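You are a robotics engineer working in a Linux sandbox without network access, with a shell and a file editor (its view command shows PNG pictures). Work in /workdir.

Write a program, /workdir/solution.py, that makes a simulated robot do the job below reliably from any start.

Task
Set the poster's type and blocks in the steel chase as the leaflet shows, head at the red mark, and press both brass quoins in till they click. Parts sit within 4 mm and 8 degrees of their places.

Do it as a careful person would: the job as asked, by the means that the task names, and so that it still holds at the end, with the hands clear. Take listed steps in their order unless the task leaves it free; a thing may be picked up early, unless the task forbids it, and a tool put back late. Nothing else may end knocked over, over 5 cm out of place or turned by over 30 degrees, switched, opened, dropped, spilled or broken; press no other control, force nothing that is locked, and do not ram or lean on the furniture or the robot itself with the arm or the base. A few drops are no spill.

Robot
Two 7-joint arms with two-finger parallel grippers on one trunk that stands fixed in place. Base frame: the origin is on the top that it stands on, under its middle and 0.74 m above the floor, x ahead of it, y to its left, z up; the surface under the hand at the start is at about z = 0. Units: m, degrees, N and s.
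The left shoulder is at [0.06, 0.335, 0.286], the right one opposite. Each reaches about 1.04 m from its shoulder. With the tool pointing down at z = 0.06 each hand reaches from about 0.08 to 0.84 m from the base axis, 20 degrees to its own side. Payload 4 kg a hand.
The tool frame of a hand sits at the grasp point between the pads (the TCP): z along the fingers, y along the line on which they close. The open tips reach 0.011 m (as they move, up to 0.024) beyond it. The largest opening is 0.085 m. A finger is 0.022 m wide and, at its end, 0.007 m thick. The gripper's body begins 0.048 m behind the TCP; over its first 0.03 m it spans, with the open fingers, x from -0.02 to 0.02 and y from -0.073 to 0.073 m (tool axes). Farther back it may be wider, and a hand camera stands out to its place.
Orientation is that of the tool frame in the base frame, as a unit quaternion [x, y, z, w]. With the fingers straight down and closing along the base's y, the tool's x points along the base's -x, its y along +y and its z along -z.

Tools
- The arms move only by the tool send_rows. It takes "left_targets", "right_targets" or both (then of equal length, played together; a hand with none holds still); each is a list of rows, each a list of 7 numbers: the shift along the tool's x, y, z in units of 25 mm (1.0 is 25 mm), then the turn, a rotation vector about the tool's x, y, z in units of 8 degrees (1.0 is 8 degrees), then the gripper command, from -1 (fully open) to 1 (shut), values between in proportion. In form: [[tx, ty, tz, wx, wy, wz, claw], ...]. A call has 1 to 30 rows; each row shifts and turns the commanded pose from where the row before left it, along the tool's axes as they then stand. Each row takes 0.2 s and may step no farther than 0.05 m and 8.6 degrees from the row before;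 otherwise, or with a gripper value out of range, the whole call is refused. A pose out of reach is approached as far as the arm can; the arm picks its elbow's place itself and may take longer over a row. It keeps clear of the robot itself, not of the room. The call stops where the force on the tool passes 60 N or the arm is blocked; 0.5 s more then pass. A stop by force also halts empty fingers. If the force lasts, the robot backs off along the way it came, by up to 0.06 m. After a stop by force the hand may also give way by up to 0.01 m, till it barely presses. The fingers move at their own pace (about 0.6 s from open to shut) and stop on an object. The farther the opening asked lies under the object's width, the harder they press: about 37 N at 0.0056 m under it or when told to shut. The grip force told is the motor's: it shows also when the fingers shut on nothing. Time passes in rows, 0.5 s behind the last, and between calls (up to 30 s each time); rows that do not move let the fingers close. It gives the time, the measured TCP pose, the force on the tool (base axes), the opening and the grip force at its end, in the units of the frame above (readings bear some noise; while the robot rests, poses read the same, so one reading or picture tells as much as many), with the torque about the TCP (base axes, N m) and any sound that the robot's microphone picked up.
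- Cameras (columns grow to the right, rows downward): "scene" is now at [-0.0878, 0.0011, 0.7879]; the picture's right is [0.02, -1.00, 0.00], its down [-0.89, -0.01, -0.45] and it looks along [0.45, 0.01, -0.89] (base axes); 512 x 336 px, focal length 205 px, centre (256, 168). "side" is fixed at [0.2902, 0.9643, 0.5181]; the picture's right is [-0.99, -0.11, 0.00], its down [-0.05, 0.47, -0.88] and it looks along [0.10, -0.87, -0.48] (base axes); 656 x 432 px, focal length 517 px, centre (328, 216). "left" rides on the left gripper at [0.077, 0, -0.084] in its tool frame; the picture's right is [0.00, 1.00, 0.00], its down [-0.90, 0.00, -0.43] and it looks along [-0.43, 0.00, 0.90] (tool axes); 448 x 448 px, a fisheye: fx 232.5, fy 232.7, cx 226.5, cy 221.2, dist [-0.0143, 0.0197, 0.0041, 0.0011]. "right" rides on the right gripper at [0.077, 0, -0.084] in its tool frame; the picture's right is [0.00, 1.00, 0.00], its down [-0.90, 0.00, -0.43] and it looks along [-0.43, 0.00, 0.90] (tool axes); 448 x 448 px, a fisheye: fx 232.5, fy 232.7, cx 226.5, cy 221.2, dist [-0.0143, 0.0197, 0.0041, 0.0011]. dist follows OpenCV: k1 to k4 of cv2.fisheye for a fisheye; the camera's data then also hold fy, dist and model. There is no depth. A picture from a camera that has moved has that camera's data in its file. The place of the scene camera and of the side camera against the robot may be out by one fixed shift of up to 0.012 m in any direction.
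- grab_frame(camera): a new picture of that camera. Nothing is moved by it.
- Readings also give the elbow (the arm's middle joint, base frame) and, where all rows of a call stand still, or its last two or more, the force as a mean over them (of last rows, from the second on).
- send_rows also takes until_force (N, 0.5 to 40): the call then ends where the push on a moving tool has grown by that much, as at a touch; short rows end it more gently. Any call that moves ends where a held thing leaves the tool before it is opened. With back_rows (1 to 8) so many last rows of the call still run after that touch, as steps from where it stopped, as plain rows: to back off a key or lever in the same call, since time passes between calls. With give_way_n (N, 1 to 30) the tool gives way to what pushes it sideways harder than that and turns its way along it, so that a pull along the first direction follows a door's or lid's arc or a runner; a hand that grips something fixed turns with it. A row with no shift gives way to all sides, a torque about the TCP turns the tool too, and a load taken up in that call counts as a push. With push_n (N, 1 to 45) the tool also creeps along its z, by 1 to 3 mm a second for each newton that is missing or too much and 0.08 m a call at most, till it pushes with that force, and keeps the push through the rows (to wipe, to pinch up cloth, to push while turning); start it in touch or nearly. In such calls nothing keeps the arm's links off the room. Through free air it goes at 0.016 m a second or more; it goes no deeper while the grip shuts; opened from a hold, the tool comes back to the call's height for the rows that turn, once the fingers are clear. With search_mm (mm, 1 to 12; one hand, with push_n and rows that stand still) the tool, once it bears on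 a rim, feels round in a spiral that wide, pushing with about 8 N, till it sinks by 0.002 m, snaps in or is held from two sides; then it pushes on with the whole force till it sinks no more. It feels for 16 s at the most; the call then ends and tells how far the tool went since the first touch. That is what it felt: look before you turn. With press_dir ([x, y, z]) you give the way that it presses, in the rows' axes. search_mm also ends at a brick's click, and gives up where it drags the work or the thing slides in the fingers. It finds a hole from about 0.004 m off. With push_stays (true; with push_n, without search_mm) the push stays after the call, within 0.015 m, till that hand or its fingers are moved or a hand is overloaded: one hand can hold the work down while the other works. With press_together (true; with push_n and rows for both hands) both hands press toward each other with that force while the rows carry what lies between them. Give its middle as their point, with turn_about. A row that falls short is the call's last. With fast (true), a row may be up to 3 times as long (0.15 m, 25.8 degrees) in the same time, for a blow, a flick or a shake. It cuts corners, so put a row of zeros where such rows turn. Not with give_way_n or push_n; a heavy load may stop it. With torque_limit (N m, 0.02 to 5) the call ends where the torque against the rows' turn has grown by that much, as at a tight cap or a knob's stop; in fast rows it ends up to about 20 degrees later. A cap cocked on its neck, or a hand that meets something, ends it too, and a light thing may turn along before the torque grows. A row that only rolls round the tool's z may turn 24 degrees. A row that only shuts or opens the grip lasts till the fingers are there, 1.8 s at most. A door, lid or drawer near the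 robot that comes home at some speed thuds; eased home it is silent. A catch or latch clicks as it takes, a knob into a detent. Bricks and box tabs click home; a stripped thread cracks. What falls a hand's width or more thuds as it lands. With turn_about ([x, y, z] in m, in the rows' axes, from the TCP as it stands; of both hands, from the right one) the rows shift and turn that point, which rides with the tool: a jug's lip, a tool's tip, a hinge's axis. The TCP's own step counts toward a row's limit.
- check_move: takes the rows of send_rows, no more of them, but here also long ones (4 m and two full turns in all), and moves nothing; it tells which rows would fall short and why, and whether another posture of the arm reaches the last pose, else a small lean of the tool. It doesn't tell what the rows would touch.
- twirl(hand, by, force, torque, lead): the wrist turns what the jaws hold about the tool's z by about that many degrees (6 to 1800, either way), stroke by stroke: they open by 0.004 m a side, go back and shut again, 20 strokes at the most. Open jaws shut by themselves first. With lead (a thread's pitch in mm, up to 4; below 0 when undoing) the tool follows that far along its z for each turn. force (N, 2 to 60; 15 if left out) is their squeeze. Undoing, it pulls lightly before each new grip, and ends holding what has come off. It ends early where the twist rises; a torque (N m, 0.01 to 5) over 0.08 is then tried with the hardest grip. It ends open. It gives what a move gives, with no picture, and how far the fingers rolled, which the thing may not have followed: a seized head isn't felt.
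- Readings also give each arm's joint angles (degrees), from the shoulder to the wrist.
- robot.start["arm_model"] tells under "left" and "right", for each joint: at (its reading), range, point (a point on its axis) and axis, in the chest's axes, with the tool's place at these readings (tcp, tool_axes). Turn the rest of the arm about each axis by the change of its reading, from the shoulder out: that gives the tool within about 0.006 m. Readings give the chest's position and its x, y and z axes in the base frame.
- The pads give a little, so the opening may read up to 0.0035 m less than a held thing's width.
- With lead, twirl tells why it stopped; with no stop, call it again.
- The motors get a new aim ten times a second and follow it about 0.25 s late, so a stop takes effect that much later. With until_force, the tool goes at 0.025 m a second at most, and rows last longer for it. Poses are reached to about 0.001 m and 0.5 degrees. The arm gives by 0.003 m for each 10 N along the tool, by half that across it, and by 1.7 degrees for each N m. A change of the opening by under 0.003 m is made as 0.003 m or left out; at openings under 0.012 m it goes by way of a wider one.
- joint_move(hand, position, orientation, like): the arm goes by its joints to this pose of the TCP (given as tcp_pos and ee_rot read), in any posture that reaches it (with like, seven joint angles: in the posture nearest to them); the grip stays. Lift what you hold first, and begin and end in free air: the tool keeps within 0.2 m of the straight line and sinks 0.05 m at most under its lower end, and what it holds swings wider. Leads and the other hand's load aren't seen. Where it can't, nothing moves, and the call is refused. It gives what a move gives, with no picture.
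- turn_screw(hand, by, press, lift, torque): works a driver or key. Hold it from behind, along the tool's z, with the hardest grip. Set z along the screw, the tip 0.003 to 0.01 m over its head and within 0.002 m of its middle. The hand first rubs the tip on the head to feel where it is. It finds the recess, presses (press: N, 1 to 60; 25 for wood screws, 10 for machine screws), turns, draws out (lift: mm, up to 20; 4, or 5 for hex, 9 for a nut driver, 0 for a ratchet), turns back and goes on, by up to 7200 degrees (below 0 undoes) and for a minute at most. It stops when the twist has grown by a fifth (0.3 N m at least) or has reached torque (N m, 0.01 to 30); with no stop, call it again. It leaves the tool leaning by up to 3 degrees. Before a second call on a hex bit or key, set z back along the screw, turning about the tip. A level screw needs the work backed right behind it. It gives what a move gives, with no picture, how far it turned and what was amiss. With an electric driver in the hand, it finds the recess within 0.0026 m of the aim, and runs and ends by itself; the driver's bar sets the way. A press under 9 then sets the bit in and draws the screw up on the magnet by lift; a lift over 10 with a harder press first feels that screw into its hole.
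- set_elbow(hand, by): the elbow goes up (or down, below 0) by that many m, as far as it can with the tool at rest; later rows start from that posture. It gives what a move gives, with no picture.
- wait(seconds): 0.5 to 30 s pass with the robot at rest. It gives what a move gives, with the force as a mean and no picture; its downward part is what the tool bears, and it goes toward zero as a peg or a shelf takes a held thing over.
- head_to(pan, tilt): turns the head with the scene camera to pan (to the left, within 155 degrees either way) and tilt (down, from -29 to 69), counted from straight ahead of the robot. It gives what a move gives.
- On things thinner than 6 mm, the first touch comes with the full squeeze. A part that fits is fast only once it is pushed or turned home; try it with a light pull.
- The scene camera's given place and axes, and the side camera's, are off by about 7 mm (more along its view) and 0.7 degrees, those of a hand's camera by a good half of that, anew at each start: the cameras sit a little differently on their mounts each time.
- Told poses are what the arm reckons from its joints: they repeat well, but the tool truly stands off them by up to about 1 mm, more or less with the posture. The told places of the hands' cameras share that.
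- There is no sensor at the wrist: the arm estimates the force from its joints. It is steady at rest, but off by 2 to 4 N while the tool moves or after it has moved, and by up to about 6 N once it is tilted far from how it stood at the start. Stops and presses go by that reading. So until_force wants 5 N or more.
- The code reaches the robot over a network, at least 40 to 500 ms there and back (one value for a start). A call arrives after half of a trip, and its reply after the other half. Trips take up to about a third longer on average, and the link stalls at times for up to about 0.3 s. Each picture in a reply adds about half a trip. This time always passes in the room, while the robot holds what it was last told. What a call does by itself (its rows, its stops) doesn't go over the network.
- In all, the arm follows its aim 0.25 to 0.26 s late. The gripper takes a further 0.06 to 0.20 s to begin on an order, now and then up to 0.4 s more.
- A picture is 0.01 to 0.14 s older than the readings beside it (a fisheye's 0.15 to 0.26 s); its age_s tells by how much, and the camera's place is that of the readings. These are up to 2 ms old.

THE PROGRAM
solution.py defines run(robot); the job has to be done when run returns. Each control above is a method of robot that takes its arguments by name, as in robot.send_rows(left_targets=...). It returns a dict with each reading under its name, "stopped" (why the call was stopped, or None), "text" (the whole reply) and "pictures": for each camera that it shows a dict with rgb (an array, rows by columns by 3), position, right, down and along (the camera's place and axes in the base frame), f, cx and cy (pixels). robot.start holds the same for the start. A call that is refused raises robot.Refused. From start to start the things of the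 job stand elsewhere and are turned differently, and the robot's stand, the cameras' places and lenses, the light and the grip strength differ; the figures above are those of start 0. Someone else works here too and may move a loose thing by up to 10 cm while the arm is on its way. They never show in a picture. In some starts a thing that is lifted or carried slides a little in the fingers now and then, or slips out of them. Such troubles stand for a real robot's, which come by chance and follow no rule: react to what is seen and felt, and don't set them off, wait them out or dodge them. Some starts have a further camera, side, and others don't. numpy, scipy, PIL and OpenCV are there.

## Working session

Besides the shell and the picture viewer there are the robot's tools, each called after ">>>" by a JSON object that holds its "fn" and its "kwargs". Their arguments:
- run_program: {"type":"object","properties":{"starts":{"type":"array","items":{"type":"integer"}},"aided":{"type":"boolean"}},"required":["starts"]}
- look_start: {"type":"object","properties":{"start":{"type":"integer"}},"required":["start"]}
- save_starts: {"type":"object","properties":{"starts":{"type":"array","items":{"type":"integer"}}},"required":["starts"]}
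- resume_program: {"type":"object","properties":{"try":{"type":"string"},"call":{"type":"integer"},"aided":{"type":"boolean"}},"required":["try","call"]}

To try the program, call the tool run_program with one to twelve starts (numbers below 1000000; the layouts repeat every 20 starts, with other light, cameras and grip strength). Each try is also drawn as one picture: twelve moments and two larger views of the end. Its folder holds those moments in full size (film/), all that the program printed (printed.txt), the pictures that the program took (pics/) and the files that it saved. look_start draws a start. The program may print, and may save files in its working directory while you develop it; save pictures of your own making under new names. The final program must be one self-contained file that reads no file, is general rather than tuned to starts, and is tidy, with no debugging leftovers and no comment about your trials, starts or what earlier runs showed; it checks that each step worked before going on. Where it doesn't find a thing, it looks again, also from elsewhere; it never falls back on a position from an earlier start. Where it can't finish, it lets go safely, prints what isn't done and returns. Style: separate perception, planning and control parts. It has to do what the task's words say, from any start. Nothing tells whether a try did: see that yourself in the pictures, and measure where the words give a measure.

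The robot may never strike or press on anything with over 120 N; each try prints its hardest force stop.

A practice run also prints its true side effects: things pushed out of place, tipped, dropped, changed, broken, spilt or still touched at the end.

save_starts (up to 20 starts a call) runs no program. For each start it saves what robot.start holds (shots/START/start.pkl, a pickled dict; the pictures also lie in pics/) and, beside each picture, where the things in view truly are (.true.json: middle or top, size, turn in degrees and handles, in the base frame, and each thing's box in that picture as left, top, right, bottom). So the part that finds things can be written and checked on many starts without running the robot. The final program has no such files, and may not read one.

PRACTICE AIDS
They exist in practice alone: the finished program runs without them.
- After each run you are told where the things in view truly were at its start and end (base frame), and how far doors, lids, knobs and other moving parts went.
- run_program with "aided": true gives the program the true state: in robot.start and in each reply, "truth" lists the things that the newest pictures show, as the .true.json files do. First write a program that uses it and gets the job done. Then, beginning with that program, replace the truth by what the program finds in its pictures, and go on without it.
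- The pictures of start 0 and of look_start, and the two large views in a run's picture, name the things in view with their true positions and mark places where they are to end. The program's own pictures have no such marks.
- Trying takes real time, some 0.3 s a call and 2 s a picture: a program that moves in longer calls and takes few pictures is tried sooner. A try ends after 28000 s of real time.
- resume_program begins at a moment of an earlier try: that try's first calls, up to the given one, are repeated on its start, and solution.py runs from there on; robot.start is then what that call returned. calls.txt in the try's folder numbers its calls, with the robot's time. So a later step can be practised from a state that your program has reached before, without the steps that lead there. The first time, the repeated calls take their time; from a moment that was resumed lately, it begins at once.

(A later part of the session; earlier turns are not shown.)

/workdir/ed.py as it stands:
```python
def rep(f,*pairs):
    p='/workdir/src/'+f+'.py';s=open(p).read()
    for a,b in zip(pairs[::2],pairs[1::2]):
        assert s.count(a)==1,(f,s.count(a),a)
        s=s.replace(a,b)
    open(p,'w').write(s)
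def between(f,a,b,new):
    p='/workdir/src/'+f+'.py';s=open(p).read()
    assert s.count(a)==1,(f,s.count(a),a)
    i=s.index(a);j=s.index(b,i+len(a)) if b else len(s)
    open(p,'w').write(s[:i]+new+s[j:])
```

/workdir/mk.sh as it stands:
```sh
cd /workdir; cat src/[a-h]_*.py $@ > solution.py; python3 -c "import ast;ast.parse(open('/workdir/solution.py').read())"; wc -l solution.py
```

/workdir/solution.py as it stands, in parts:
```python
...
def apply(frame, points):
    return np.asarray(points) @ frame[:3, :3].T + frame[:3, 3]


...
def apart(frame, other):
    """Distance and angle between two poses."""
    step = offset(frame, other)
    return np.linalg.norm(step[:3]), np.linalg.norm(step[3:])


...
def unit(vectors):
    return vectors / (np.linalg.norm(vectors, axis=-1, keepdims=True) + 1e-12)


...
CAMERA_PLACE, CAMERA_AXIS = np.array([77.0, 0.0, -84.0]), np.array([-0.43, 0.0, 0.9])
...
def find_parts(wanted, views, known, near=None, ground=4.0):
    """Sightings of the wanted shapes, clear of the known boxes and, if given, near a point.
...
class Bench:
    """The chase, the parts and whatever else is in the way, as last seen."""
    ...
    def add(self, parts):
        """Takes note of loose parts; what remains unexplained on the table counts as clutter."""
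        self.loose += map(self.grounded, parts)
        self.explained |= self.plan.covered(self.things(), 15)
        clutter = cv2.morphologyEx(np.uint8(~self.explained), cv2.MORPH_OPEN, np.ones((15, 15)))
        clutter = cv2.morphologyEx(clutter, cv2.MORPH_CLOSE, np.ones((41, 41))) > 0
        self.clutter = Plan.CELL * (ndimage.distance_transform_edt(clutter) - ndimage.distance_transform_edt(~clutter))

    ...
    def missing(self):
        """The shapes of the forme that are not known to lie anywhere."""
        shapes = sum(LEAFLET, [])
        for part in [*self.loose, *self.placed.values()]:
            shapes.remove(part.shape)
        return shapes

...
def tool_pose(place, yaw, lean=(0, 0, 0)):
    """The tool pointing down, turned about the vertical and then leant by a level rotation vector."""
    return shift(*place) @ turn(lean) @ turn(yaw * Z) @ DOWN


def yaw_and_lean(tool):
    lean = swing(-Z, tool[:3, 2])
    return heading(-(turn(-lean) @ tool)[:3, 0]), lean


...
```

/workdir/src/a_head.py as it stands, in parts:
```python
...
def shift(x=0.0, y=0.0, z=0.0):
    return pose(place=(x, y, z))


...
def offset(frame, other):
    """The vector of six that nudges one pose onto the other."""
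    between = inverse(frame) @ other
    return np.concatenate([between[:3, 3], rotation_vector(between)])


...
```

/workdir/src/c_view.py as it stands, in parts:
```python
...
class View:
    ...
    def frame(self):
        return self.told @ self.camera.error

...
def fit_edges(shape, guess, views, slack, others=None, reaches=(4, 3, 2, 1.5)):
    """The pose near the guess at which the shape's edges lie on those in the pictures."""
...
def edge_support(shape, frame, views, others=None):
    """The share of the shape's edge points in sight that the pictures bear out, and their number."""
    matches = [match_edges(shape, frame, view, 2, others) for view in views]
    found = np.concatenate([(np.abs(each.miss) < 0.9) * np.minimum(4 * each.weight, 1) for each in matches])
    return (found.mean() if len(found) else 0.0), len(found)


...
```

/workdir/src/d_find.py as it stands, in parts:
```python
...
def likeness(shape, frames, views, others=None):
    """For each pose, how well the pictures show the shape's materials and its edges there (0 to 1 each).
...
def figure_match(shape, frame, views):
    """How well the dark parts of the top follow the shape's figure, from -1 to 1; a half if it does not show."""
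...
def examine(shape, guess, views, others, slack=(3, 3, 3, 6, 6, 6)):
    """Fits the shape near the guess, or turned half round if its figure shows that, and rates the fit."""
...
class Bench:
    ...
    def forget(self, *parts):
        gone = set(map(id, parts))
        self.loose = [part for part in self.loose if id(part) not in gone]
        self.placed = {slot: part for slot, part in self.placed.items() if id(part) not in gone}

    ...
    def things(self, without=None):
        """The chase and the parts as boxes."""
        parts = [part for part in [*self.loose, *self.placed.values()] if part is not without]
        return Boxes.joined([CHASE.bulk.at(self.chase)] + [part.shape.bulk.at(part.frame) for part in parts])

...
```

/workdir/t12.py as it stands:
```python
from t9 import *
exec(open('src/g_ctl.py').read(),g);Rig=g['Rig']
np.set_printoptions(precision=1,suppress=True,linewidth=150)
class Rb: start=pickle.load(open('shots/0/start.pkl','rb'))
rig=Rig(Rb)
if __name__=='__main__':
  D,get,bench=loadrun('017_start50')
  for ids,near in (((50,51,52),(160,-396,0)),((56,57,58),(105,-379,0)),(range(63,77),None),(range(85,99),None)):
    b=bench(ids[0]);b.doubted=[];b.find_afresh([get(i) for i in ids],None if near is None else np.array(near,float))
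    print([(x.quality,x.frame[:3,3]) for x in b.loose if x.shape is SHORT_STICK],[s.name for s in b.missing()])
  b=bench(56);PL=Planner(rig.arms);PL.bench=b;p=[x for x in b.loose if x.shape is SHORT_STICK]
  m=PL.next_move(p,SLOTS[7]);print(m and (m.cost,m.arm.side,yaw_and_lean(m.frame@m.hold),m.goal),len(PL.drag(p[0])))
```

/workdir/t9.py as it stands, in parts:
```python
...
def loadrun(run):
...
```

```bash
cd /workdir && awk '/SEATED.*letter N/{f=1} f{print} /SEATED.*letter I/{exit}' runs/032_start139/log.txt | cut -c1-160 | head -32; cat > t38.py <<'E'
from t33 import *
D,get,bench=loadrun('031_start139')
from PIL import Image
Image.fromarray(np.hstack([D[i]['picture']['rgb'] for i in (19,20,21,22)])).save('/tmp/v.png')
E
python3 t38.py; sed -n '/^def find_again/,/^def find_in_hand/p' src/d_find.py
```

```text
484 SEATED # 61 letter N [-0.3, -0.0, 0.0, 0.0, 0.0, 0.1] steps 1 cpu 33 MB 291
521 find v 20 1 of 1 [('letter I', 0.84, [2.0, 242.0, 9.0], 1.0)]
521 DRAG # 68 letter I
535 UNTWIST # 70 [-42.0, 3.0, -8.0, 97.0, 1.0, 80.0, -86.0] [-35.0, 3.0, 0.0, 97.0, 0.0, 80.0, -85.0]
550   creep [-0.6, 0.1, -0.5] F [-2.0, -0.0, -1.0]
557   press 7 [24.8, 227.2, 49.6] F [-3.0, 2.0, 2.0] False
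570   elbow 0.102
576 find v 23 1 of 1 [('letter I', 0.88, [24.0, 228.0, 11.0], 1.0)]
576 DRAG # 91 letter I
587   creep [-0.6, -0.8, -0.7] F [-3.0, 0.0, 1.0]
594   press 7 [53.9, 213.4, 48.4] F [-2.0, 0.0, 1.0] False
604 find v 25 1 of 1 [('letter I', 0.88, [45.0, 216.0, 11.0], 1.0)]
604 DRAG # 104 letter I
616   creep [-0.1, 0.7, -0.9] F [-2.0, 1.0, 2.0]
622   press 7 [61.2, 205.5, 50.3] F [-2.0, -0.0, 0.0] False
634 find v 27 1 of 1 [('letter I', 0.79, [66.0, 203.0, 10.0], 1.0)]
645   recheck v 28 letter I (0.84, [1.3, -0.5, 0.1, 0.1, 0.2, 0.2])
645 PICK # 120 letter I right cost 27.5 at [65.0, 204.0, 10.0] lean 15.0 roll 83.0 goal [490.0, -321.0, 17.0]
649   creep [-0.3, -0.1, 0.9] F [-1.0, 0.0, 1.0]
651   width -0.1 err [-0.2, -0.1, 0.6, 0.1, -0.4, 0.1]
657   inhand v 29 (0.98, [0.3, -0.0, 0.8, 0.0, 0.3, -0.0])
661   creep [-0.3, -0.1, 0.3] F [0.0, 1.0, 0.0]
666   recheck v 30 letter I (0.86, [-1.2, -0.0, -0.0, 0.0, -0.1, 0.1])
666 PICK # 132 letter I right cost 7.9 at [491.0, -322.0, 16.0] lean 0.0 roll 18.0 goal False
671   creep [-0.0, 0.2, 0.9] F [-0.0, 2.0, 0.0]
673   width -0.1 err [0.2, 0.1, 0.5, 0.1, 0.1, -0.2]
678   inhand v 31 (0.97, [1.2, 0.1, 0.6, -0.0, -0.1, -0.0])
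678   chase [368.5, 29.6, 10.0] -90.06 0.85 
684   creep [-1.3, 0.1, 0.3] F [-0.0, -3.0, 3.0]
686   push 0 from [1.1, -11.9, 0.0, 0.0, 0.0, -0.1]
693   creep [-0.1, -0.0, -0.9] F [-0.0, 1.0, 4.0]
700   chase [368.7, 29.7, 10.0] -90.14 0.77 
def find_again(part, views, others, slack):
    """The part about where it was, lying as it did."""
    middle, spins = part.frame[:3, 3], np.linspace(-1, 1, 5) * min(7, 300 / max(part.shape.half))
    frames = np.array([shift(*middle + (x, y, 0)) @ turn(spin * Z) @ shift(*-middle) @ part.frame
                       for x, y, spin in itertools.product(range(-8, 9, 2), range(-8, 9, 2), spins)])
    guesses = part.frame, frames[likeness(part.shape, frames, views).sum(0).argmax()]
    return max((examine(part.shape, guess, views, others, slack) for guess in guesses), key=lambda each: each.quality)


def find_in_hand(shape, hold, view):
```

View /tmp/v.png

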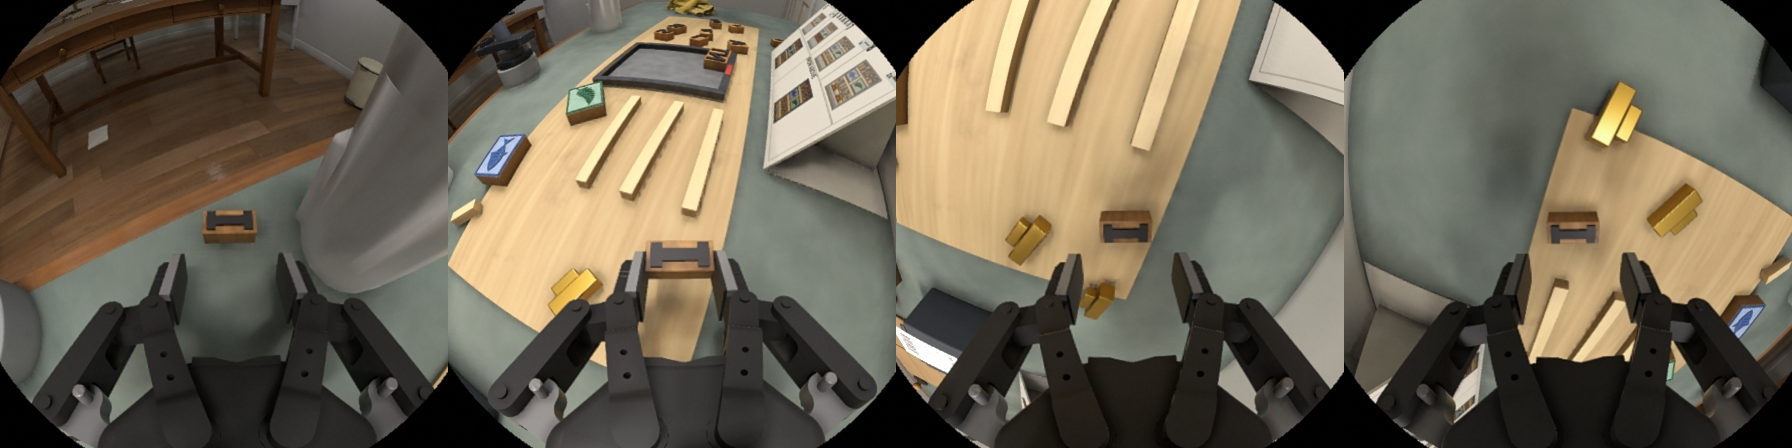

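```bash
cd /workdir && sed -n '/^def figure_match/,/^def find_again/p' src/d_find.py; cat > t39.py <<'E'
from t33 import *
np.set_printoptions(precision=2)
D,get,bench=loadrun('031_start139');b=bench(21);p=next(x for x in b.loose if x.shape is I);b.forget(p);v=[get(21)]
print(p.frame)
slack=(3,3,.3,.5,.5,6)
for dx in (-4,-2,0,2,4):
    f=fit_edges(I,p.frame@shift(dx),v,slack,b.things());print(dx,offset(p.frame,f),edge_support(I,f,v,b.things()),likeness(I,f[None],v).T, figure_match(I,f,v,b.things()) if 0 else '')
    r=examine(I,p.frame@shift(dx),v,b.things(),slack);print('   ',r.quality,offset(p.frame,r.frame))
E
python3 t39.py
```

```text
def figure_match(shape, frame, views):
    """How well the dark parts of the top follow the shape's figure, from -1 to 1; a half if it does not show."""
    points, normals, _, _ = shape.surface()
    points = points[(normals[:, 2] > 0) & (np.abs(points[:, :2]) < 0.85 * shape.half[:2]).all(1)]
    shade, inked, lying = [], [], frame[2, 2] < 0.5
    for view in views:
        pixels = view.project(apply(frame, points))
        shown = view.shows(pixels) & ~(lying & shape.hides(points + 0.1 * Z, apply(inverse(frame), view.eye)))
        if shown.any() and unit(view.eye - frame[:3, 3]) @ frame[:3, 2] > 0.3:
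            red = np.log(np.maximum(view.sample(pixels[None])[0, shown, 0], 5))
            shade += list(red.mean() - red)
            inked += list(shape.inked(points[shown]))
    in_shadow = 0.15 * lying
    return np.corrcoef(shade + [0, 0.1], inked + [1, 0])[0, 1] + in_shadow if shade else 0.5


def rate(shape, frame, views, others):
    """How well the pictures bear out the shape at this pose. A stick has only its edges to tell it from the board."""
    support, count = edge_support(shape, frame, views, others)
    quality = math.sqrt(support * min(count / 40, 1) * likeness(shape, frame[None], views, others)[0, 0])
    if shape.is_stick:
        quality *= math.sqrt(support)
    if shape.figure:
        quality *= 0.6 + 0.5 * min(figure_match(shape, frame, views), 0.8)
    return Sighting(quality, shape, frame)


def examine(shape, guess, views, others, slack=(3, 3, 3, 6, 6, 6)):
    """Fits the shape near the guess, or turned half round if its figure shows that, and rates the fit."""
    sighting = rate(shape, fit_edges(shape, guess, views, slack, others), views, others)
    if not shape.figure or (shape.relief and guess[2, 2] > 0.5):
        return sighting
    turned = sighting.frame @ turn(180 * np.eye(3)[np.abs(guess[2, :3]).argmax()])
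    other = rate(shape, fit_edges(shape, turned, views, slack, others), views, others)
    gain = other.quality - sighting.quality
    if shape.relief:
        gain += np.subtract(*(edge_support(shape, each.frame, views, others)[0] for each in (other, sighting)))
    return other if gain > 0.02 else sighting


def find_again(part, views, others, slack):
[[   0.     -0.95   -0.31  490.57]
 [  -0.     -0.31    0.95 -321.4 ]
 [  -1.     -0.     -0.     15.4 ]
 [   0.      0.      0.      1.  ]]
-4 [-4.39  0.01 -0.39 -0.09 -0.17 -2.05] (np.float32(0.5060794), 162) [[0.58 0.5 ]] 
    0.6236764088878994 [ -3.34   0.32  -0.75 179.86  -0.38   0.42]
-2 [-4.1   0.07 -0.45 -0.08 -0.24 -1.8 ] (np.float32(0.5123457), 162) [[0.58 0.51]] 
    0.6271766699078349 [ -3.21   0.33  -0.8  179.87  -0.25   0.51]
0 [-3.85  0.1  -0.49 -0.08 -0.29 -1.45] (np.float32(0.50617284), 162) [[0.58 0.51]] 
    0.631931943075219 [ -3.1    0.33  -0.84 179.87  -0.13   0.57]
2 [-3.4   0.2  -0.53 -0.1  -0.36 -0.55] (np.float32(0.5614008), 162) [[0.56 0.52]] 
    0.6393630616559838 [ -3.     0.34  -0.88 179.87   0.02   0.66]
4 [ 3.44 -0.44  0.01 -0.09  0.04 -0.04] (np.float32(0.39568862), 162) [[0.44 0.21]] 
    0.6331716188235565 [ -3.43   0.53  -0.53 179.89   2.35   0.13]
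```

```bash
cd /workdir && sed -n '/    def way_out/,/    def release_point/p;/    def lookout/,/^def entry/p' src/f_plan.py; sh mk.sh; awk 'length>120' solution.py; grep -n -i "start [0-9]\|trial[s ]\|debug\|open(\|pickle\|truth" solution.py
```

```text
    def way_out(self, part):
        """The short, level shift that takes the part toward the open without running into anything."""
        obstacles, body, middle = self.bench.obstacles(part), part.shape.bulk.at(part.frame), part.frame[:3, 3]
        standing = obstacles.only(obstacles.points()[..., 2].max(1) > 13)

        def gain(step):
            inward = step @ unit(self.bench.chase[:3, 3] - middle)
            off_clutter = min(-self.bench.depth_in_clutter(middle + step), 130)
            bump = min(body.at(shift(*step / 3)).gap(standing), 0)
            return body.at(shift(*step)).gap(standing, 25) + 0.3 * (inward + off_clutter) + 3 * bump

        return max((apply(turn(angle * Z), 25 * X) for angle in range(0, 360, 15)), key=gain)

    def drag(self, part):
        """For a part that no grip fits: arms, and ways for shut fingers on its top to draw it clear, the best first."""
        obstacles, body, way = self.bench.obstacles(part), part.shape.bulk.at(part.frame), self.way_out(part)
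        top, options = shift(*part.frame[:2, 3] - 3 * unit(way[:2]), body.points()[..., 2].max()), []
        for arm, yaw, pitch in itertools.product(self.arms, range(0, 360, 20), (0, -20, 20, -35, 35, -48, 48)):
            start = top @ turn(yaw * Z) @ hold_at(0 * Z, 0, 0, pitch) @ shift(np.sign(pitch) * PAD_HALF_WIDTH)
            risk = sum(self.risk(arm, shift(*step + 2 * Z) @ start, (0,), obstacles) for step in (0, way))
            if risk < math.inf:
                options.append((abs(pitch) + risk, arm, start, way))
        return [option[1:] for option in sorted(options, key=lambda each: each[0])]

    def release_point(self, slot, hold, width):
    def lookout(self, move):
        """Where the hand checks on the part: just short of the grasp, or upright if the camera would be too low."""
        hover, middle = move.frame @ move.hold @ shift(z=-HOVER), move.frame[:3, 3]
        upright = tool_pose(middle + 75 * Z, yaw_and_lean(hover)[0])
        if unit(apply(hover, CAMERA_PLACE) - middle)[2] > 0.6:
            return hover
        return upright if self.risk(move.arm, upright, (move.opening,), self.bench.fixtures) < CHANCY else hover

    def ways(self, arm, end, load=None):
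        """Clear paths for the tool: up to carrying height, across, and down again."""
        body = hand_body(arm.asked_opening if load is None else round(arm.opening))
        body = body if load is None else Boxes.joined([body, load])
        obstacles = self.bench.obstacles() if self.bench else None
        for higher, bow, turning in itertools.product((0, 45, 85, 150, 220), (0, 130), ((0, 1), (0.6, 1), (0, 0.4))):
            first, last = (shift(z=max(CARRY_HEIGHT + higher - body.at(tool).points()[..., 2].min(), 0)) @ tool
                           for tool in (arm.aim, end))
            across = arm.reach.sweep(first, last, arm.roll, turning, bow)
            passing = (body.at(tool) for tool in across[:-1])
            if not self.bench or all(self.room(each, obstacles) > 4 and not self.overhangs(each) for each in passing):
                yield straight(arm.aim, first) + across + straight(last, end)

    def viewpoints(self, arm, point, height, roll):
        """Tool poses that put the camera over or near the point, those nearest the given wrist roll first."""
        above, poses = np.array([max(point[0], arm.reach.shoulder[0]), point[1], height]), []
        outward = unit((above - arm.reach.shoulder) * (1, 1, 0))
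        for (farther, way), yaw in itertools.product([(0, X), *itertools.product((50, 100), (outward, X))],
                                                     range(0, 360, 15)):
            eye = above + farther * way
            tool = tool_pose(eye, yaw) @ shift(*-CAMERA_PLACE)
            if arm.reach.allows(tool):
                squint = np.linalg.norm(swing(tool[:3, :3] @ CAMERA_AXIS, point * (1, 1, 0) - eye))
                poses.append((abs(arm.reach.roll(tool) - roll) + 3 * farther + 20 * max(squint - 40, 0), tool))
        for _, tool in sorted(poses, key=lambda each: each[0]):
            if not self.bench or self.room(hand_body(WIDE_OPEN).at(tool), self.bench.fixtures) > 10:
                yield tool


def entry(slot, back, lift, room=SIDE_ROOM, trial=0):
2102 solution.py
1954:        for trial in range(3):
```

```bash
cd /workdir && python3 - <<'E'
from ed import *
rep('f_plan','''        for (farther, way), yaw in itertools.product([(0, X), *itertools.product((50, 100), (outward, X))],
                                                     range(0, 360, 15)):
            eye = above + farther * way
''','''        eyes = [(0, above)] + [(farther, above + farther * way) for farther in (50, 100) for way in (outward, X)]
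        for (farther, eye), yaw in itertools.product(eyes, range(0, 360, 15)):
''',
'''        upright = tool_pose(middle + 75 * Z, yaw_and_lean(hover)[0])
        if unit(apply(hover, CAMERA_PLACE) - middle)[2] > 0.6:
            return hover
''','''        if unit(apply(hover, CAMERA_PLACE) - middle)[2] > 0.6:
            return hover
        upright = tool_pose(middle + 75 * Z, yaw_and_lean(hover)[0])
''')
E
sh mk.sh; awk 'length>120' solution.py
cat > t40.py <<'E'
from t12 import *
for d in sorted(glob.glob(sys.argv[1]+'/bench.pkl')):
    run=d.split('/')[1];D,get,bench=loadrun(run);i=next(i for i,x in enumerate(D) if x['state']);b0=bench(i)
    vs=[get(k) for k in range(1,i) if D[k]['tool'] is not None];b=Bench(b0.chase,vs);b.add(find_parts(b.missing(),vs,b.things()))
    odd=[(p.shape.name,p.frame[:3,3].round().tolist()) for p in b.loose if not any(q.shape is p.shape and apart(q.frame,p.frame)[0]<4 for q in b0.loose)]
    print(run,len(b0.loose),len(b.loose),odd,np.abs(b.fixtures.frames-b0.fixtures.frames).max().round(1),((b.clutter>0)!=(b0.clutter>0)).sum(),flush=True)
E
(timeout 560 python3 t40.py 'runs/02[459]_*' > /tmp/a1.txt 2>&1 &) ; timeout 550 python3 t14.py 5 6; timeout 300 python3 t14.py 6 6 odd;  cat /tmp/a1.txt
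```

```text
2101 solution.py
start55 chancy0 letter T [367.4 551.2  10. ] [0. 0. 1.] gap 40 False
022_start83 FULL chancy0 quoin [ 313.  -369.7   12.9] [-0.2  1.   0. ]
Counter({('full', 0): 221, 0: 62, ('full', 1): 44, ('full', 2): 19, 1: 14, 2: 13, 'chancy0': 1, ('full', 'chancy0'): 1}) 173.68792915344238
start55 chancy0 short stick [ 278.6 -421.4    7. ] [0. 0. 1.] gap 40 False
Counter({0: 46, 1: 24, 2: 19, 'chancy0': 1}) 183.51483011245728
024_start91 19 19 [] 0.0 0
024_start93 19 19 [] 0.0 0
024_start94 19 19 [] 0.0 0
024_start95 19 19 [] 0.0 0
024_start96 19 19 [] 0.0 0
024_start98 19 19 [] 2.0 0
024_start99 19 19 [] 0.0 0
025_start100 19 19 [] 0.0 0
025_start101 19 19 [] 0.0 0
025_start102 19 19 [] 0.0 0
025_start104 19 19 [] 0.0 0
025_start105 19 19 [] 0.0 0
025_start115 19 19 [] 0.0 0
025_start97 19 19 [] 0.0 0
029_start139 19 19 [] 0.0 0
029_start152 19 19 [] 0.0 0
```

```bash
cd /workdir && pkill -f t40.py; cp solution.py bak/solution_final2.py; rm -rf bak/src_033; cp -r src bak/src_033; md5sum solution.py; tail -3 solution.py
```

```text
3682082fd6dff27d5733e7bff2260b57  solution.py
        print("Not seen in place:", ", ".join(slot.shape.name for slot in amiss))
    else:
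        print("The forme is set and both quoins have clicked.")
```

>>> {"fn": "run_program", "kwargs": {"starts": [200,201,202,203,204,205,206]}}

```text
start 200: the program ran to its end; ended at 990 s after 638 calls; force stops 0; side effects: none; picture: runs/033_start200/film.png
truly, at the start (base frame, m): steel chase middle [0.37, 0.08, 0.014], turned -90.0 degrees; wood letter p middle [0.37, 0.305, 0.018], turned -84.0 degrees; wood letter r middle [0.132, 0.257, 0.012], turned -167.0 degrees; wood letter i middle [0.315, 0.372, 0.018], turned -41.0 degrees; wood letter n middle [0.465, 0.305, 0.018], turned -97.0 degrees; wood letter t middle [0.491, 0.504, 0.018], turned 44.0 degrees; long spacing stick middle [0.48, -0.13, 0.013], turned -89.0 degrees; fern picture block middle [0.216, -0.088, 0.017], turned -164.0 degrees; short spacing stick middle [0.318, -0.326, 0.013], turned -160.0 degrees; fish picture block middle [0.235, -0.192, 0.018], turned 113.0 degrees; long spacing stick middle [0.422, -0.13, 0.013], turned -92.0 degrees; star ornament middle [0.43, 0.365, 0.018], turned -36.0 degrees; wood letter s middle [0.241, 0.234, 0.018], turned -164.0 degrees; wood letter a middle [0.443, 0.224, 0.018], turned 111.0 degrees; wood letter l middle [0.37, 0.23, 0.018], turned -93.0 degrees; wood letter e middle [0.37, 0.38, 0.018], turned -99.0 degrees
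truly, at the end (base frame, m): steel chase middle [0.37, 0.081, 0.014], turned -90.0 degrees; wood letter p middle [0.448, 0.018, 0.022], turned -90.0 degrees; wood letter r middle [0.448, 0.052, 0.022], turned -90.0 degrees; wood letter i middle [0.449, 0.079, 0.022], turned -90.0 degrees; wood letter n middle [0.449, 0.108, 0.022], turned -90.0 degrees; wood letter t middle [0.449, 0.144, 0.022], turned -90.0 degrees; long spacing stick middle [0.422, 0.081, 0.017], turned -90.0 degrees; fern picture block middle [0.387, 0.037, 0.022], turned -90.0 degrees; short spacing stick middle [0.387, 0.082, 0.017], turned -90.0 degrees; fish picture block middle [0.388, 0.125, 0.022], turned -90.0 degrees; long spacing stick middle [0.299, 0.081, 0.017], turned -90.0 degrees; star ornament middle [0.326, 0.011, 0.022], turned -90.0 degrees; wood letter s middle [0.326, 0.038, 0.022], turned -90.0 degrees; wood letter a middle [0.326, 0.07, 0.022], turned -90.0 degrees; wood letter l middle [0.326, 0.101, 0.022], turned -90.0 degrees; wood letter e middle [0.326, 0.127, 0.022], turned -90.0 degrees
Trying the star ornament again: stopped in row 8 (left hand): the held thing left the tool
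Trying the quoin again: stopped in row 11 (right hand): the held thing left the tool
The forme is set and both quoins have clicked.

start 201: the program ran to its end; ended at 1016 s after 619 calls; force stops 0; side effects: none; picture: runs/033_start201/film.png
truly, at the start (base frame, m): steel chase middle [0.371, 0.028, 0.014], turned -90.0 degrees; wood letter p middle [0.371, 0.253, 0.018], turned -84.0 degrees; wood letter r middle [0.316, 0.232, 0.018], turned 10.0 degrees; wood letter i middle [0.216, 0.351, 0.017], turned -77.0 degrees; wood letter n middle [0.505, 0.242, 0.018], turned -19.0 degrees; wood letter t middle [0.496, 0.464, 0.018], turned 101.0 degrees; long spacing stick middle [0.481, -0.182, 0.013], turned -89.0 degrees; fern picture block middle [0.281, -0.142, 0.018], turned -87.0 degrees; short spacing stick middle [0.263, -0.376, 0.013], turned -168.0 degrees; fish picture block middle [0.294, -0.279, 0.018], turned -112.0 degrees; long spacing stick middle [0.423, -0.182, 0.013], turned -92.0 degrees; star ornament middle [0.382, 0.339, 0.018], turned -142.0 degrees; wood letter s middle [0.286, 0.16, 0.018], turned -69.0 degrees; wood letter a middle [0.505, 0.172, 0.018], turned -22.0 degrees; wood letter l middle [0.424, 0.185, 0.018], turned -101.0 degrees; wood letter e middle [0.411, 0.422, 0.018], turned 27.0 degrees
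truly, at the end (base frame, m): steel chase middle [0.372, 0.029, 0.014], turned -90.0 degrees; wood letter p middle [0.45, -0.034, 0.022], turned -90.0 degrees; wood letter r middle [0.45, 0.0, 0.022], turned -90.0 degrees; wood letter i middle [0.45, 0.027, 0.022], turned -90.0 degrees; wood letter n middle [0.45, 0.056, 0.022], turned 90.0 degrees; wood letter t middle [0.45, 0.092, 0.022], turned -90.0 degrees; long spacing stick middle [0.423, 0.029, 0.017], turned -90.0 degrees; fern picture block middle [0.389, -0.015, 0.022], turned -90.0 degrees; short spacing stick middle [0.389, 0.03, 0.017], turned -90.0 degrees; fish picture block middle [0.389, 0.073, 0.022], turned -90.0 degrees; long spacing stick middle [0.301, 0.028, 0.017], turned -90.0 degrees; star ornament middle [0.328, -0.039, 0.022], turned 90.0 degrees; wood letter s middle [0.327, -0.014, 0.022], turned -90.0 degrees; wood letter a middle [0.328, 0.018, 0.022], turned -90.0 degrees; wood letter l middle [0.328, 0.049, 0.022], turned -90.0 degrees; wood letter e middle [0.328, 0.075, 0.022], turned -90.0 degrees
The forme is set and both quoins have clicked.

start 202: the program ran to its end; ended at 1059 s after 661 calls; force stops 0; side effects: none; picture: runs/033_start202/film.png
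truly, at the start (base frame, m): steel chase middle [0.37, -0.02, 0.014], turned -90.0 degrees; wood letter p middle [0.37, 0.205, 0.018], turned -84.0 degrees; wood letter r middle [0.312, 0.222, 0.018], turned -94.0 degrees; wood letter i middle [0.12, 0.118, 0.012], turned 55.0 degrees; wood letter n middle [0.496, 0.197, 0.018], turned -45.0 degrees; wood letter t middle [0.508, 0.324, 0.018], turned -96.0 degrees; long spacing stick middle [0.48, -0.23, 0.013], turned -89.0 degrees; fern picture block middle [0.28, -0.19, 0.018], turned -87.0 degrees; short spacing stick middle [0.25, -0.423, 0.013], turned -131.0 degrees; fish picture block middle [0.229, -0.325, 0.018], turned 135.0 degrees; long spacing stick middle [0.422, -0.23, 0.013], turned -92.0 degrees; star ornament middle [0.568, 0.373, 0.012], turned 168.0 degrees; wood letter s middle [0.257, 0.165, 0.018], turned -129.0 degrees; wood letter a middle [0.424, 0.114, 0.018], turned 89.0 degrees; wood letter l middle [0.37, 0.13, 0.018], turned -93.0 degrees; wood letter e middle [0.39, 0.296, 0.018], turned -59.0 degrees
truly, at the end (base frame, m): steel chase middle [0.37, -0.019, 0.014], turned -90.0 degrees; wood letter p middle [0.448, -0.082, 0.022], turned -90.0 degrees; wood letter r middle [0.448, -0.048, 0.022], turned -90.0 degrees; wood letter i middle [0.449, -0.021, 0.022], turned 90.0 degrees; wood letter n middle [0.449, 0.008, 0.022], turned -90.0 degrees; wood letter t middle [0.449, 0.044, 0.022], turned -90.0 degrees; long spacing stick middle [0.299, -0.019, 0.017], turned -90.0 degrees; fern picture block middle [0.387, -0.064, 0.022], turned -90.0 degrees; short spacing stick middle [0.388, -0.019, 0.017], turned -90.0 degrees; fish picture block middle [0.388, 0.025, 0.022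], turned -90.0 degrees; long spacing stick middle [0.354, -0.02, 0.017], turned -90.0 degrees; star ornament middle [0.327, 0.051, 0.022], turned 90.0 degrees; wood letter s middle [0.326, -0.062, 0.022], turned -90.0 degrees; wood letter a middle [0.326, -0.03, 0.022], turned -90.0 degrees; wood letter l middle [0.327, 0.001, 0.022], turned -90.0 degrees; wood letter e middle [0.327, 0.027, 0.022], turned -90.0 degrees
Trying the fish block again: stopped in row 4 (left hand): the held thing left the tool
The forme is set and both quoins have clicked.

start 203: the program ran to its end; ended at 984 s after 623 calls; force stops 0; side effects: none; picture: runs/033_start203/film.png
truly, at the start (base frame, m): steel chase middle [0.37, 0.08, 0.014], turned -90.0 degrees; wood letter p middle [0.37, 0.305, 0.018], turned -84.0 degrees; wood letter r middle [0.207, 0.332, 0.016], turned 101.0 degrees; wood letter i middle [0.301, 0.417, 0.018], turned -13.0 degrees; wood letter n middle [0.462, 0.292, 0.018], turned 120.0 degrees; wood letter t middle [0.458, 0.491, 0.018], turned 5.0 degrees; long spacing stick middle [0.48, -0.13, 0.013], turned -89.0 degrees; fern picture block middle [0.28, -0.09, 0.018], turned -87.0 degrees; short spacing stick middle [0.225, -0.299, 0.013], turned 42.0 degrees; fish picture block middle [0.293, -0.179, 0.018], turned 173.0 degrees; long spacing stick middle [0.422, -0.13, 0.013], turned -92.0 degrees; star ornament middle [0.534, 0.463, 0.015], turned 135.0 degrees; wood letter s middle [0.29, 0.25, 0.018], turned 170.0 degrees; wood letter a middle [0.478, 0.224, 0.018], turned 145.0 degrees; wood letter l middle [0.409, 0.208, 0.018], turned 3.0 degrees; wood letter e middle [0.408, 0.426, 0.018], turned 66.0 degrees
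truly, at the end (base frame, m): steel chase middle [0.371, 0.08, 0.014], turned -90.0 degrees; wood letter p middle [0.449, 0.018, 0.022], turned -90.0 degrees; wood letter r middle [0.449, 0.052, 0.022], turned -90.0 degrees; wood letter i middle [0.449, 0.079, 0.022], turned -90.0 degrees; wood letter n middle [0.449, 0.108, 0.022], turned 90.0 degrees; wood letter t middle [0.449, 0.144, 0.022], turned -90.0 degrees; long spacing stick middle [0.422, 0.081, 0.017], turned -90.0 degrees; fern picture block middle [0.388, 0.037, 0.022], turned -90.0 degrees; short spacing stick middle [0.388, 0.081, 0.017], turned -90.0 degrees; fish picture block middle [0.388, 0.125, 0.022], turned -90.0 degrees; long spacing stick middle [0.3, 0.08, 0.017], turned -90.0 degrees; star ornament middle [0.327, 0.15, 0.022], turned 90.0 degrees; wood letter s middle [0.327, 0.037, 0.022], turned -90.0 degrees; wood letter a middle [0.327, 0.07, 0.022], turned -90.0 degrees; wood letter l middle [0.327, 0.1, 0.022], turned -90.0 degrees; wood letter e middle [0.327, 0.126, 0.022], turned -90.0 degrees
The forme is set and both quoins have clicked.

start 204: the program ran to its end; ended at 1825 s after 975 calls; force stops 0; side effects: none; picture: runs/033_start204/film.png
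truly, at the start (base frame, m): steel chase middle [0.32, 0.03, 0.014], turned -90.0 degrees; wood letter p middle [0.363, 0.225, 0.018], turned -179.0 degrees; wood letter r middle [0.202, 0.297, 0.018], turned 3.0 degrees; wood letter i middle [0.203, 0.353, 0.018], turned -52.0 degrees; wood letter n middle [0.415, 0.255, 0.018], turned -97.0 degrees; wood letter t middle [0.525, 0.44, 0.012], turned 42.0 degrees; long spacing stick middle [0.43, -0.18, 0.013], turned -89.0 degrees; fern picture block middle [0.184, -0.147, 0.018], turned 13.0 degrees; short spacing stick middle [0.462, -0.293, 0.013], turned 179.0 degrees; fish picture block middle [0.202, -0.276, 0.018], turned 131.0 degrees; long spacing stick middle [0.375, -0.164, 0.013], turned 104.0 degrees; star ornament middle [0.434, 0.476, 0.017], turned 24.0 degrees; wood letter s middle [0.225, 0.18, 0.018], turned -83.0 degrees; wood letter a middle [0.453, 0.196, 0.018], turned 102.0 degrees; wood letter l middle [0.31, 0.202, 0.018], turned 22.0 degrees; wood letter e middle [0.336, 0.364, 0.018], turned 84.0 degrees
truly, at the end (base frame, m): steel chase middle [0.32, 0.031, 0.014], turned -90.0 degrees; wood letter p middle [0.398, -0.032, 0.022], turned -90.0 degrees; wood letter r middle [0.398, 0.002, 0.022], turned -90.0 degrees; wood letter i middle [0.398, 0.029, 0.022], turned -90.0 degrees; wood letter n middle [0.399, 0.058, 0.022], turned -90.0 degrees; wood letter t middle [0.399, 0.094, 0.022], turned -90.0 degrees; long spacing stick middle [0.371, 0.03, 0.017], turned -90.0 degrees; fern picture block middle [0.337, -0.012, 0.022], turned -90.0 degrees; short spacing stick middle [0.337, 0.032, 0.017], turned 90.0 degrees; fish picture block middle [0.338, 0.075, 0.022], turned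 -90.0 degrees; long spacing stick middle [0.249, 0.031, 0.017], turned 90.0 degrees; star ornament middle [0.277, 0.1, 0.022], turned -90.0 degrees; wood letter s middle [0.276, -0.012, 0.022], turned -90.0 degrees; wood letter a middle [0.276, 0.02, 0.022], turned -90.0 degrees; wood letter l middle [0.276, 0.051, 0.022], turned -90.0 degrees; wood letter e middle [0.276, 0.077, 0.022], turned -90.0 degrees
Trying the long stick again: the grip is not as wide as the part
The forme is set and both quoins have clicked.

start 205: the program ran to its end; ended at 1019 s after 626 calls; force stops 0; side effects: none; picture: runs/033_start205/film.png
truly, at the start (base frame, m): steel chase middle [0.37, -0.02, 0.014], turned -90.0 degrees; wood letter p middle [0.37, 0.205, 0.018], turned -84.0 degrees; wood letter r middle [0.209, 0.268, 0.016], turned 167.0 degrees; wood letter i middle [0.329, 0.288, 0.018], turned -66.0 degrees; wood letter n middle [0.465, 0.205, 0.018], turned -97.0 degrees; wood letter t middle [0.564, 0.47, 0.012], turned -26.0 degrees; long spacing stick middle [0.48, -0.23, 0.013], turned -89.0 degrees; fern picture block middle [0.248, -0.19, 0.018], turned 65.0 degrees; short spacing stick middle [0.398, -0.354, 0.013], turned 167.0 degrees; fish picture block middle [0.248, -0.309, 0.018], turned -111.0 degrees; long spacing stick middle [0.422, -0.23, 0.013], turned -92.0 degrees; star ornament middle [0.551, 0.377, 0.011], turned -4.0 degrees; wood letter s middle [0.3, 0.157, 0.018], turned 96.0 degrees; wood letter a middle [0.449, 0.13, 0.018], turned 115.0 degrees; wood letter l middle [0.386, 0.129, 0.018], turned 164.0 degrees; wood letter e middle [0.394, 0.302, 0.018], turned -62.0 degrees
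truly, at the end (base frame, m): steel chase middle [0.37, -0.02, 0.014], turned -90.0 degrees; wood letter p middle [0.448, -0.082, 0.022], turned -90.0 degrees; wood letter r middle [0.448, -0.048, 0.022], turned -90.0 degrees; wood letter i middle [0.448, -0.021, 0.022], turned -90.0 degrees; wood letter n middle [0.448, 0.008, 0.022], turned -90.0 degrees; wood letter t middle [0.449, 0.044, 0.022], turned -90.0 degrees; long spacing stick middle [0.421, -0.02, 0.017], turned -90.0 degrees; fern picture block middle [0.387, -0.064, 0.022], turned -90.0 degrees; short spacing stick middle [0.387, -0.019, 0.017], turned -90.0 degrees; fish picture block middle [0.387, 0.025, 0.022], turned -90.0 degrees; long spacing stick middle [0.299, -0.02, 0.017], turned -90.0 degrees; star ornament middle [0.326, -0.087, 0.022], turned 90.0 degrees; wood letter s middle [0.326, -0.062, 0.022], turned 90.0 degrees; wood letter a middle [0.326, -0.03, 0.022], turned -90.0 degrees; wood letter l middle [0.326, 0.001, 0.022], turned -90.0 degrees; wood letter e middle [0.326, 0.026, 0.022], turned -90.0 degrees
The forme is set and both quoins have clicked.

start 206: the program ran to its end; ended at 985 s after 605 calls; force stops 0; side effects: none; picture: runs/033_start206/film.png
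truly, at the start (base frame, m): steel chase middle [0.37, -0.02, 0.014], turned -90.0 degrees; wood letter p middle [0.382, 0.193, 0.018], turned 11.0 degrees; wood letter r middle [0.248, 0.193, 0.018], turned 171.0 degrees; wood letter i middle [0.183, 0.353, 0.012], turned -11.0 degrees; wood letter n middle [0.465, 0.205, 0.018], turned -97.0 degrees; wood letter t middle [0.482, 0.425, 0.017], turned -145.0 degrees; long spacing stick middle [0.48, -0.23, 0.013], turned -89.0 degrees; fern picture block middle [0.243, -0.187, 0.018], turned -14.0 degrees; short spacing stick middle [0.532, -0.287, 0.011], turned -52.0 degrees; fish picture block middle [0.236, -0.286, 0.018], turned 55.0 degrees; long spacing stick middle [0.422, -0.23, 0.013], turned -92.0 degrees; star ornament middle [0.401, 0.406, 0.018], turned 61.0 degrees; wood letter s middle [0.307, 0.136, 0.018], turned -106.0 degrees; wood letter a middle [0.465, 0.13, 0.018], turned -86.0 degrees; wood letter l middle [0.37, 0.13, 0.018], turned -93.0 degrees; wood letter e middle [0.384, 0.296, 0.018], turned 125.0 degrees
truly, at the end (base frame, m): steel chase middle [0.37, -0.019, 0.014], turned -90.0 degrees; wood letter p middle [0.448, -0.082, 0.022], turned -90.0 degrees; wood letter r middle [0.448, -0.048, 0.022], turned -90.0 degrees; wood letter i middle [0.448, -0.021, 0.022], turned -90.0 degrees; wood letter n middle [0.448, 0.008, 0.022], turned -90.0 degrees; wood letter t middle [0.448, 0.044, 0.022], turned -90.0 degrees; long spacing stick middle [0.421, -0.02, 0.017], turned -90.0 degrees; fern picture block middle [0.387, -0.063, 0.022], turned -90.0 degrees; short spacing stick middle [0.387, -0.018, 0.017], turned -90.0 degrees; fish picture block middle [0.387, 0.025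, 0.022], turned -90.0 degrees; long spacing stick middle [0.299, -0.02, 0.017], turned -90.0 degrees; star ornament middle [0.326, 0.05, 0.022], turned -90.0 degrees; wood letter s middle [0.326, -0.062, 0.022], turned -90.0 degrees; wood letter a middle [0.326, -0.03, 0.022], turned -90.0 degrees; wood letter l middle [0.326, 0.001, 0.022], turned -90.0 degrees; wood letter e middle [0.326, 0.027, 0.022], turned -90.0 degrees
The forme is set and both quoins have clicked.
```

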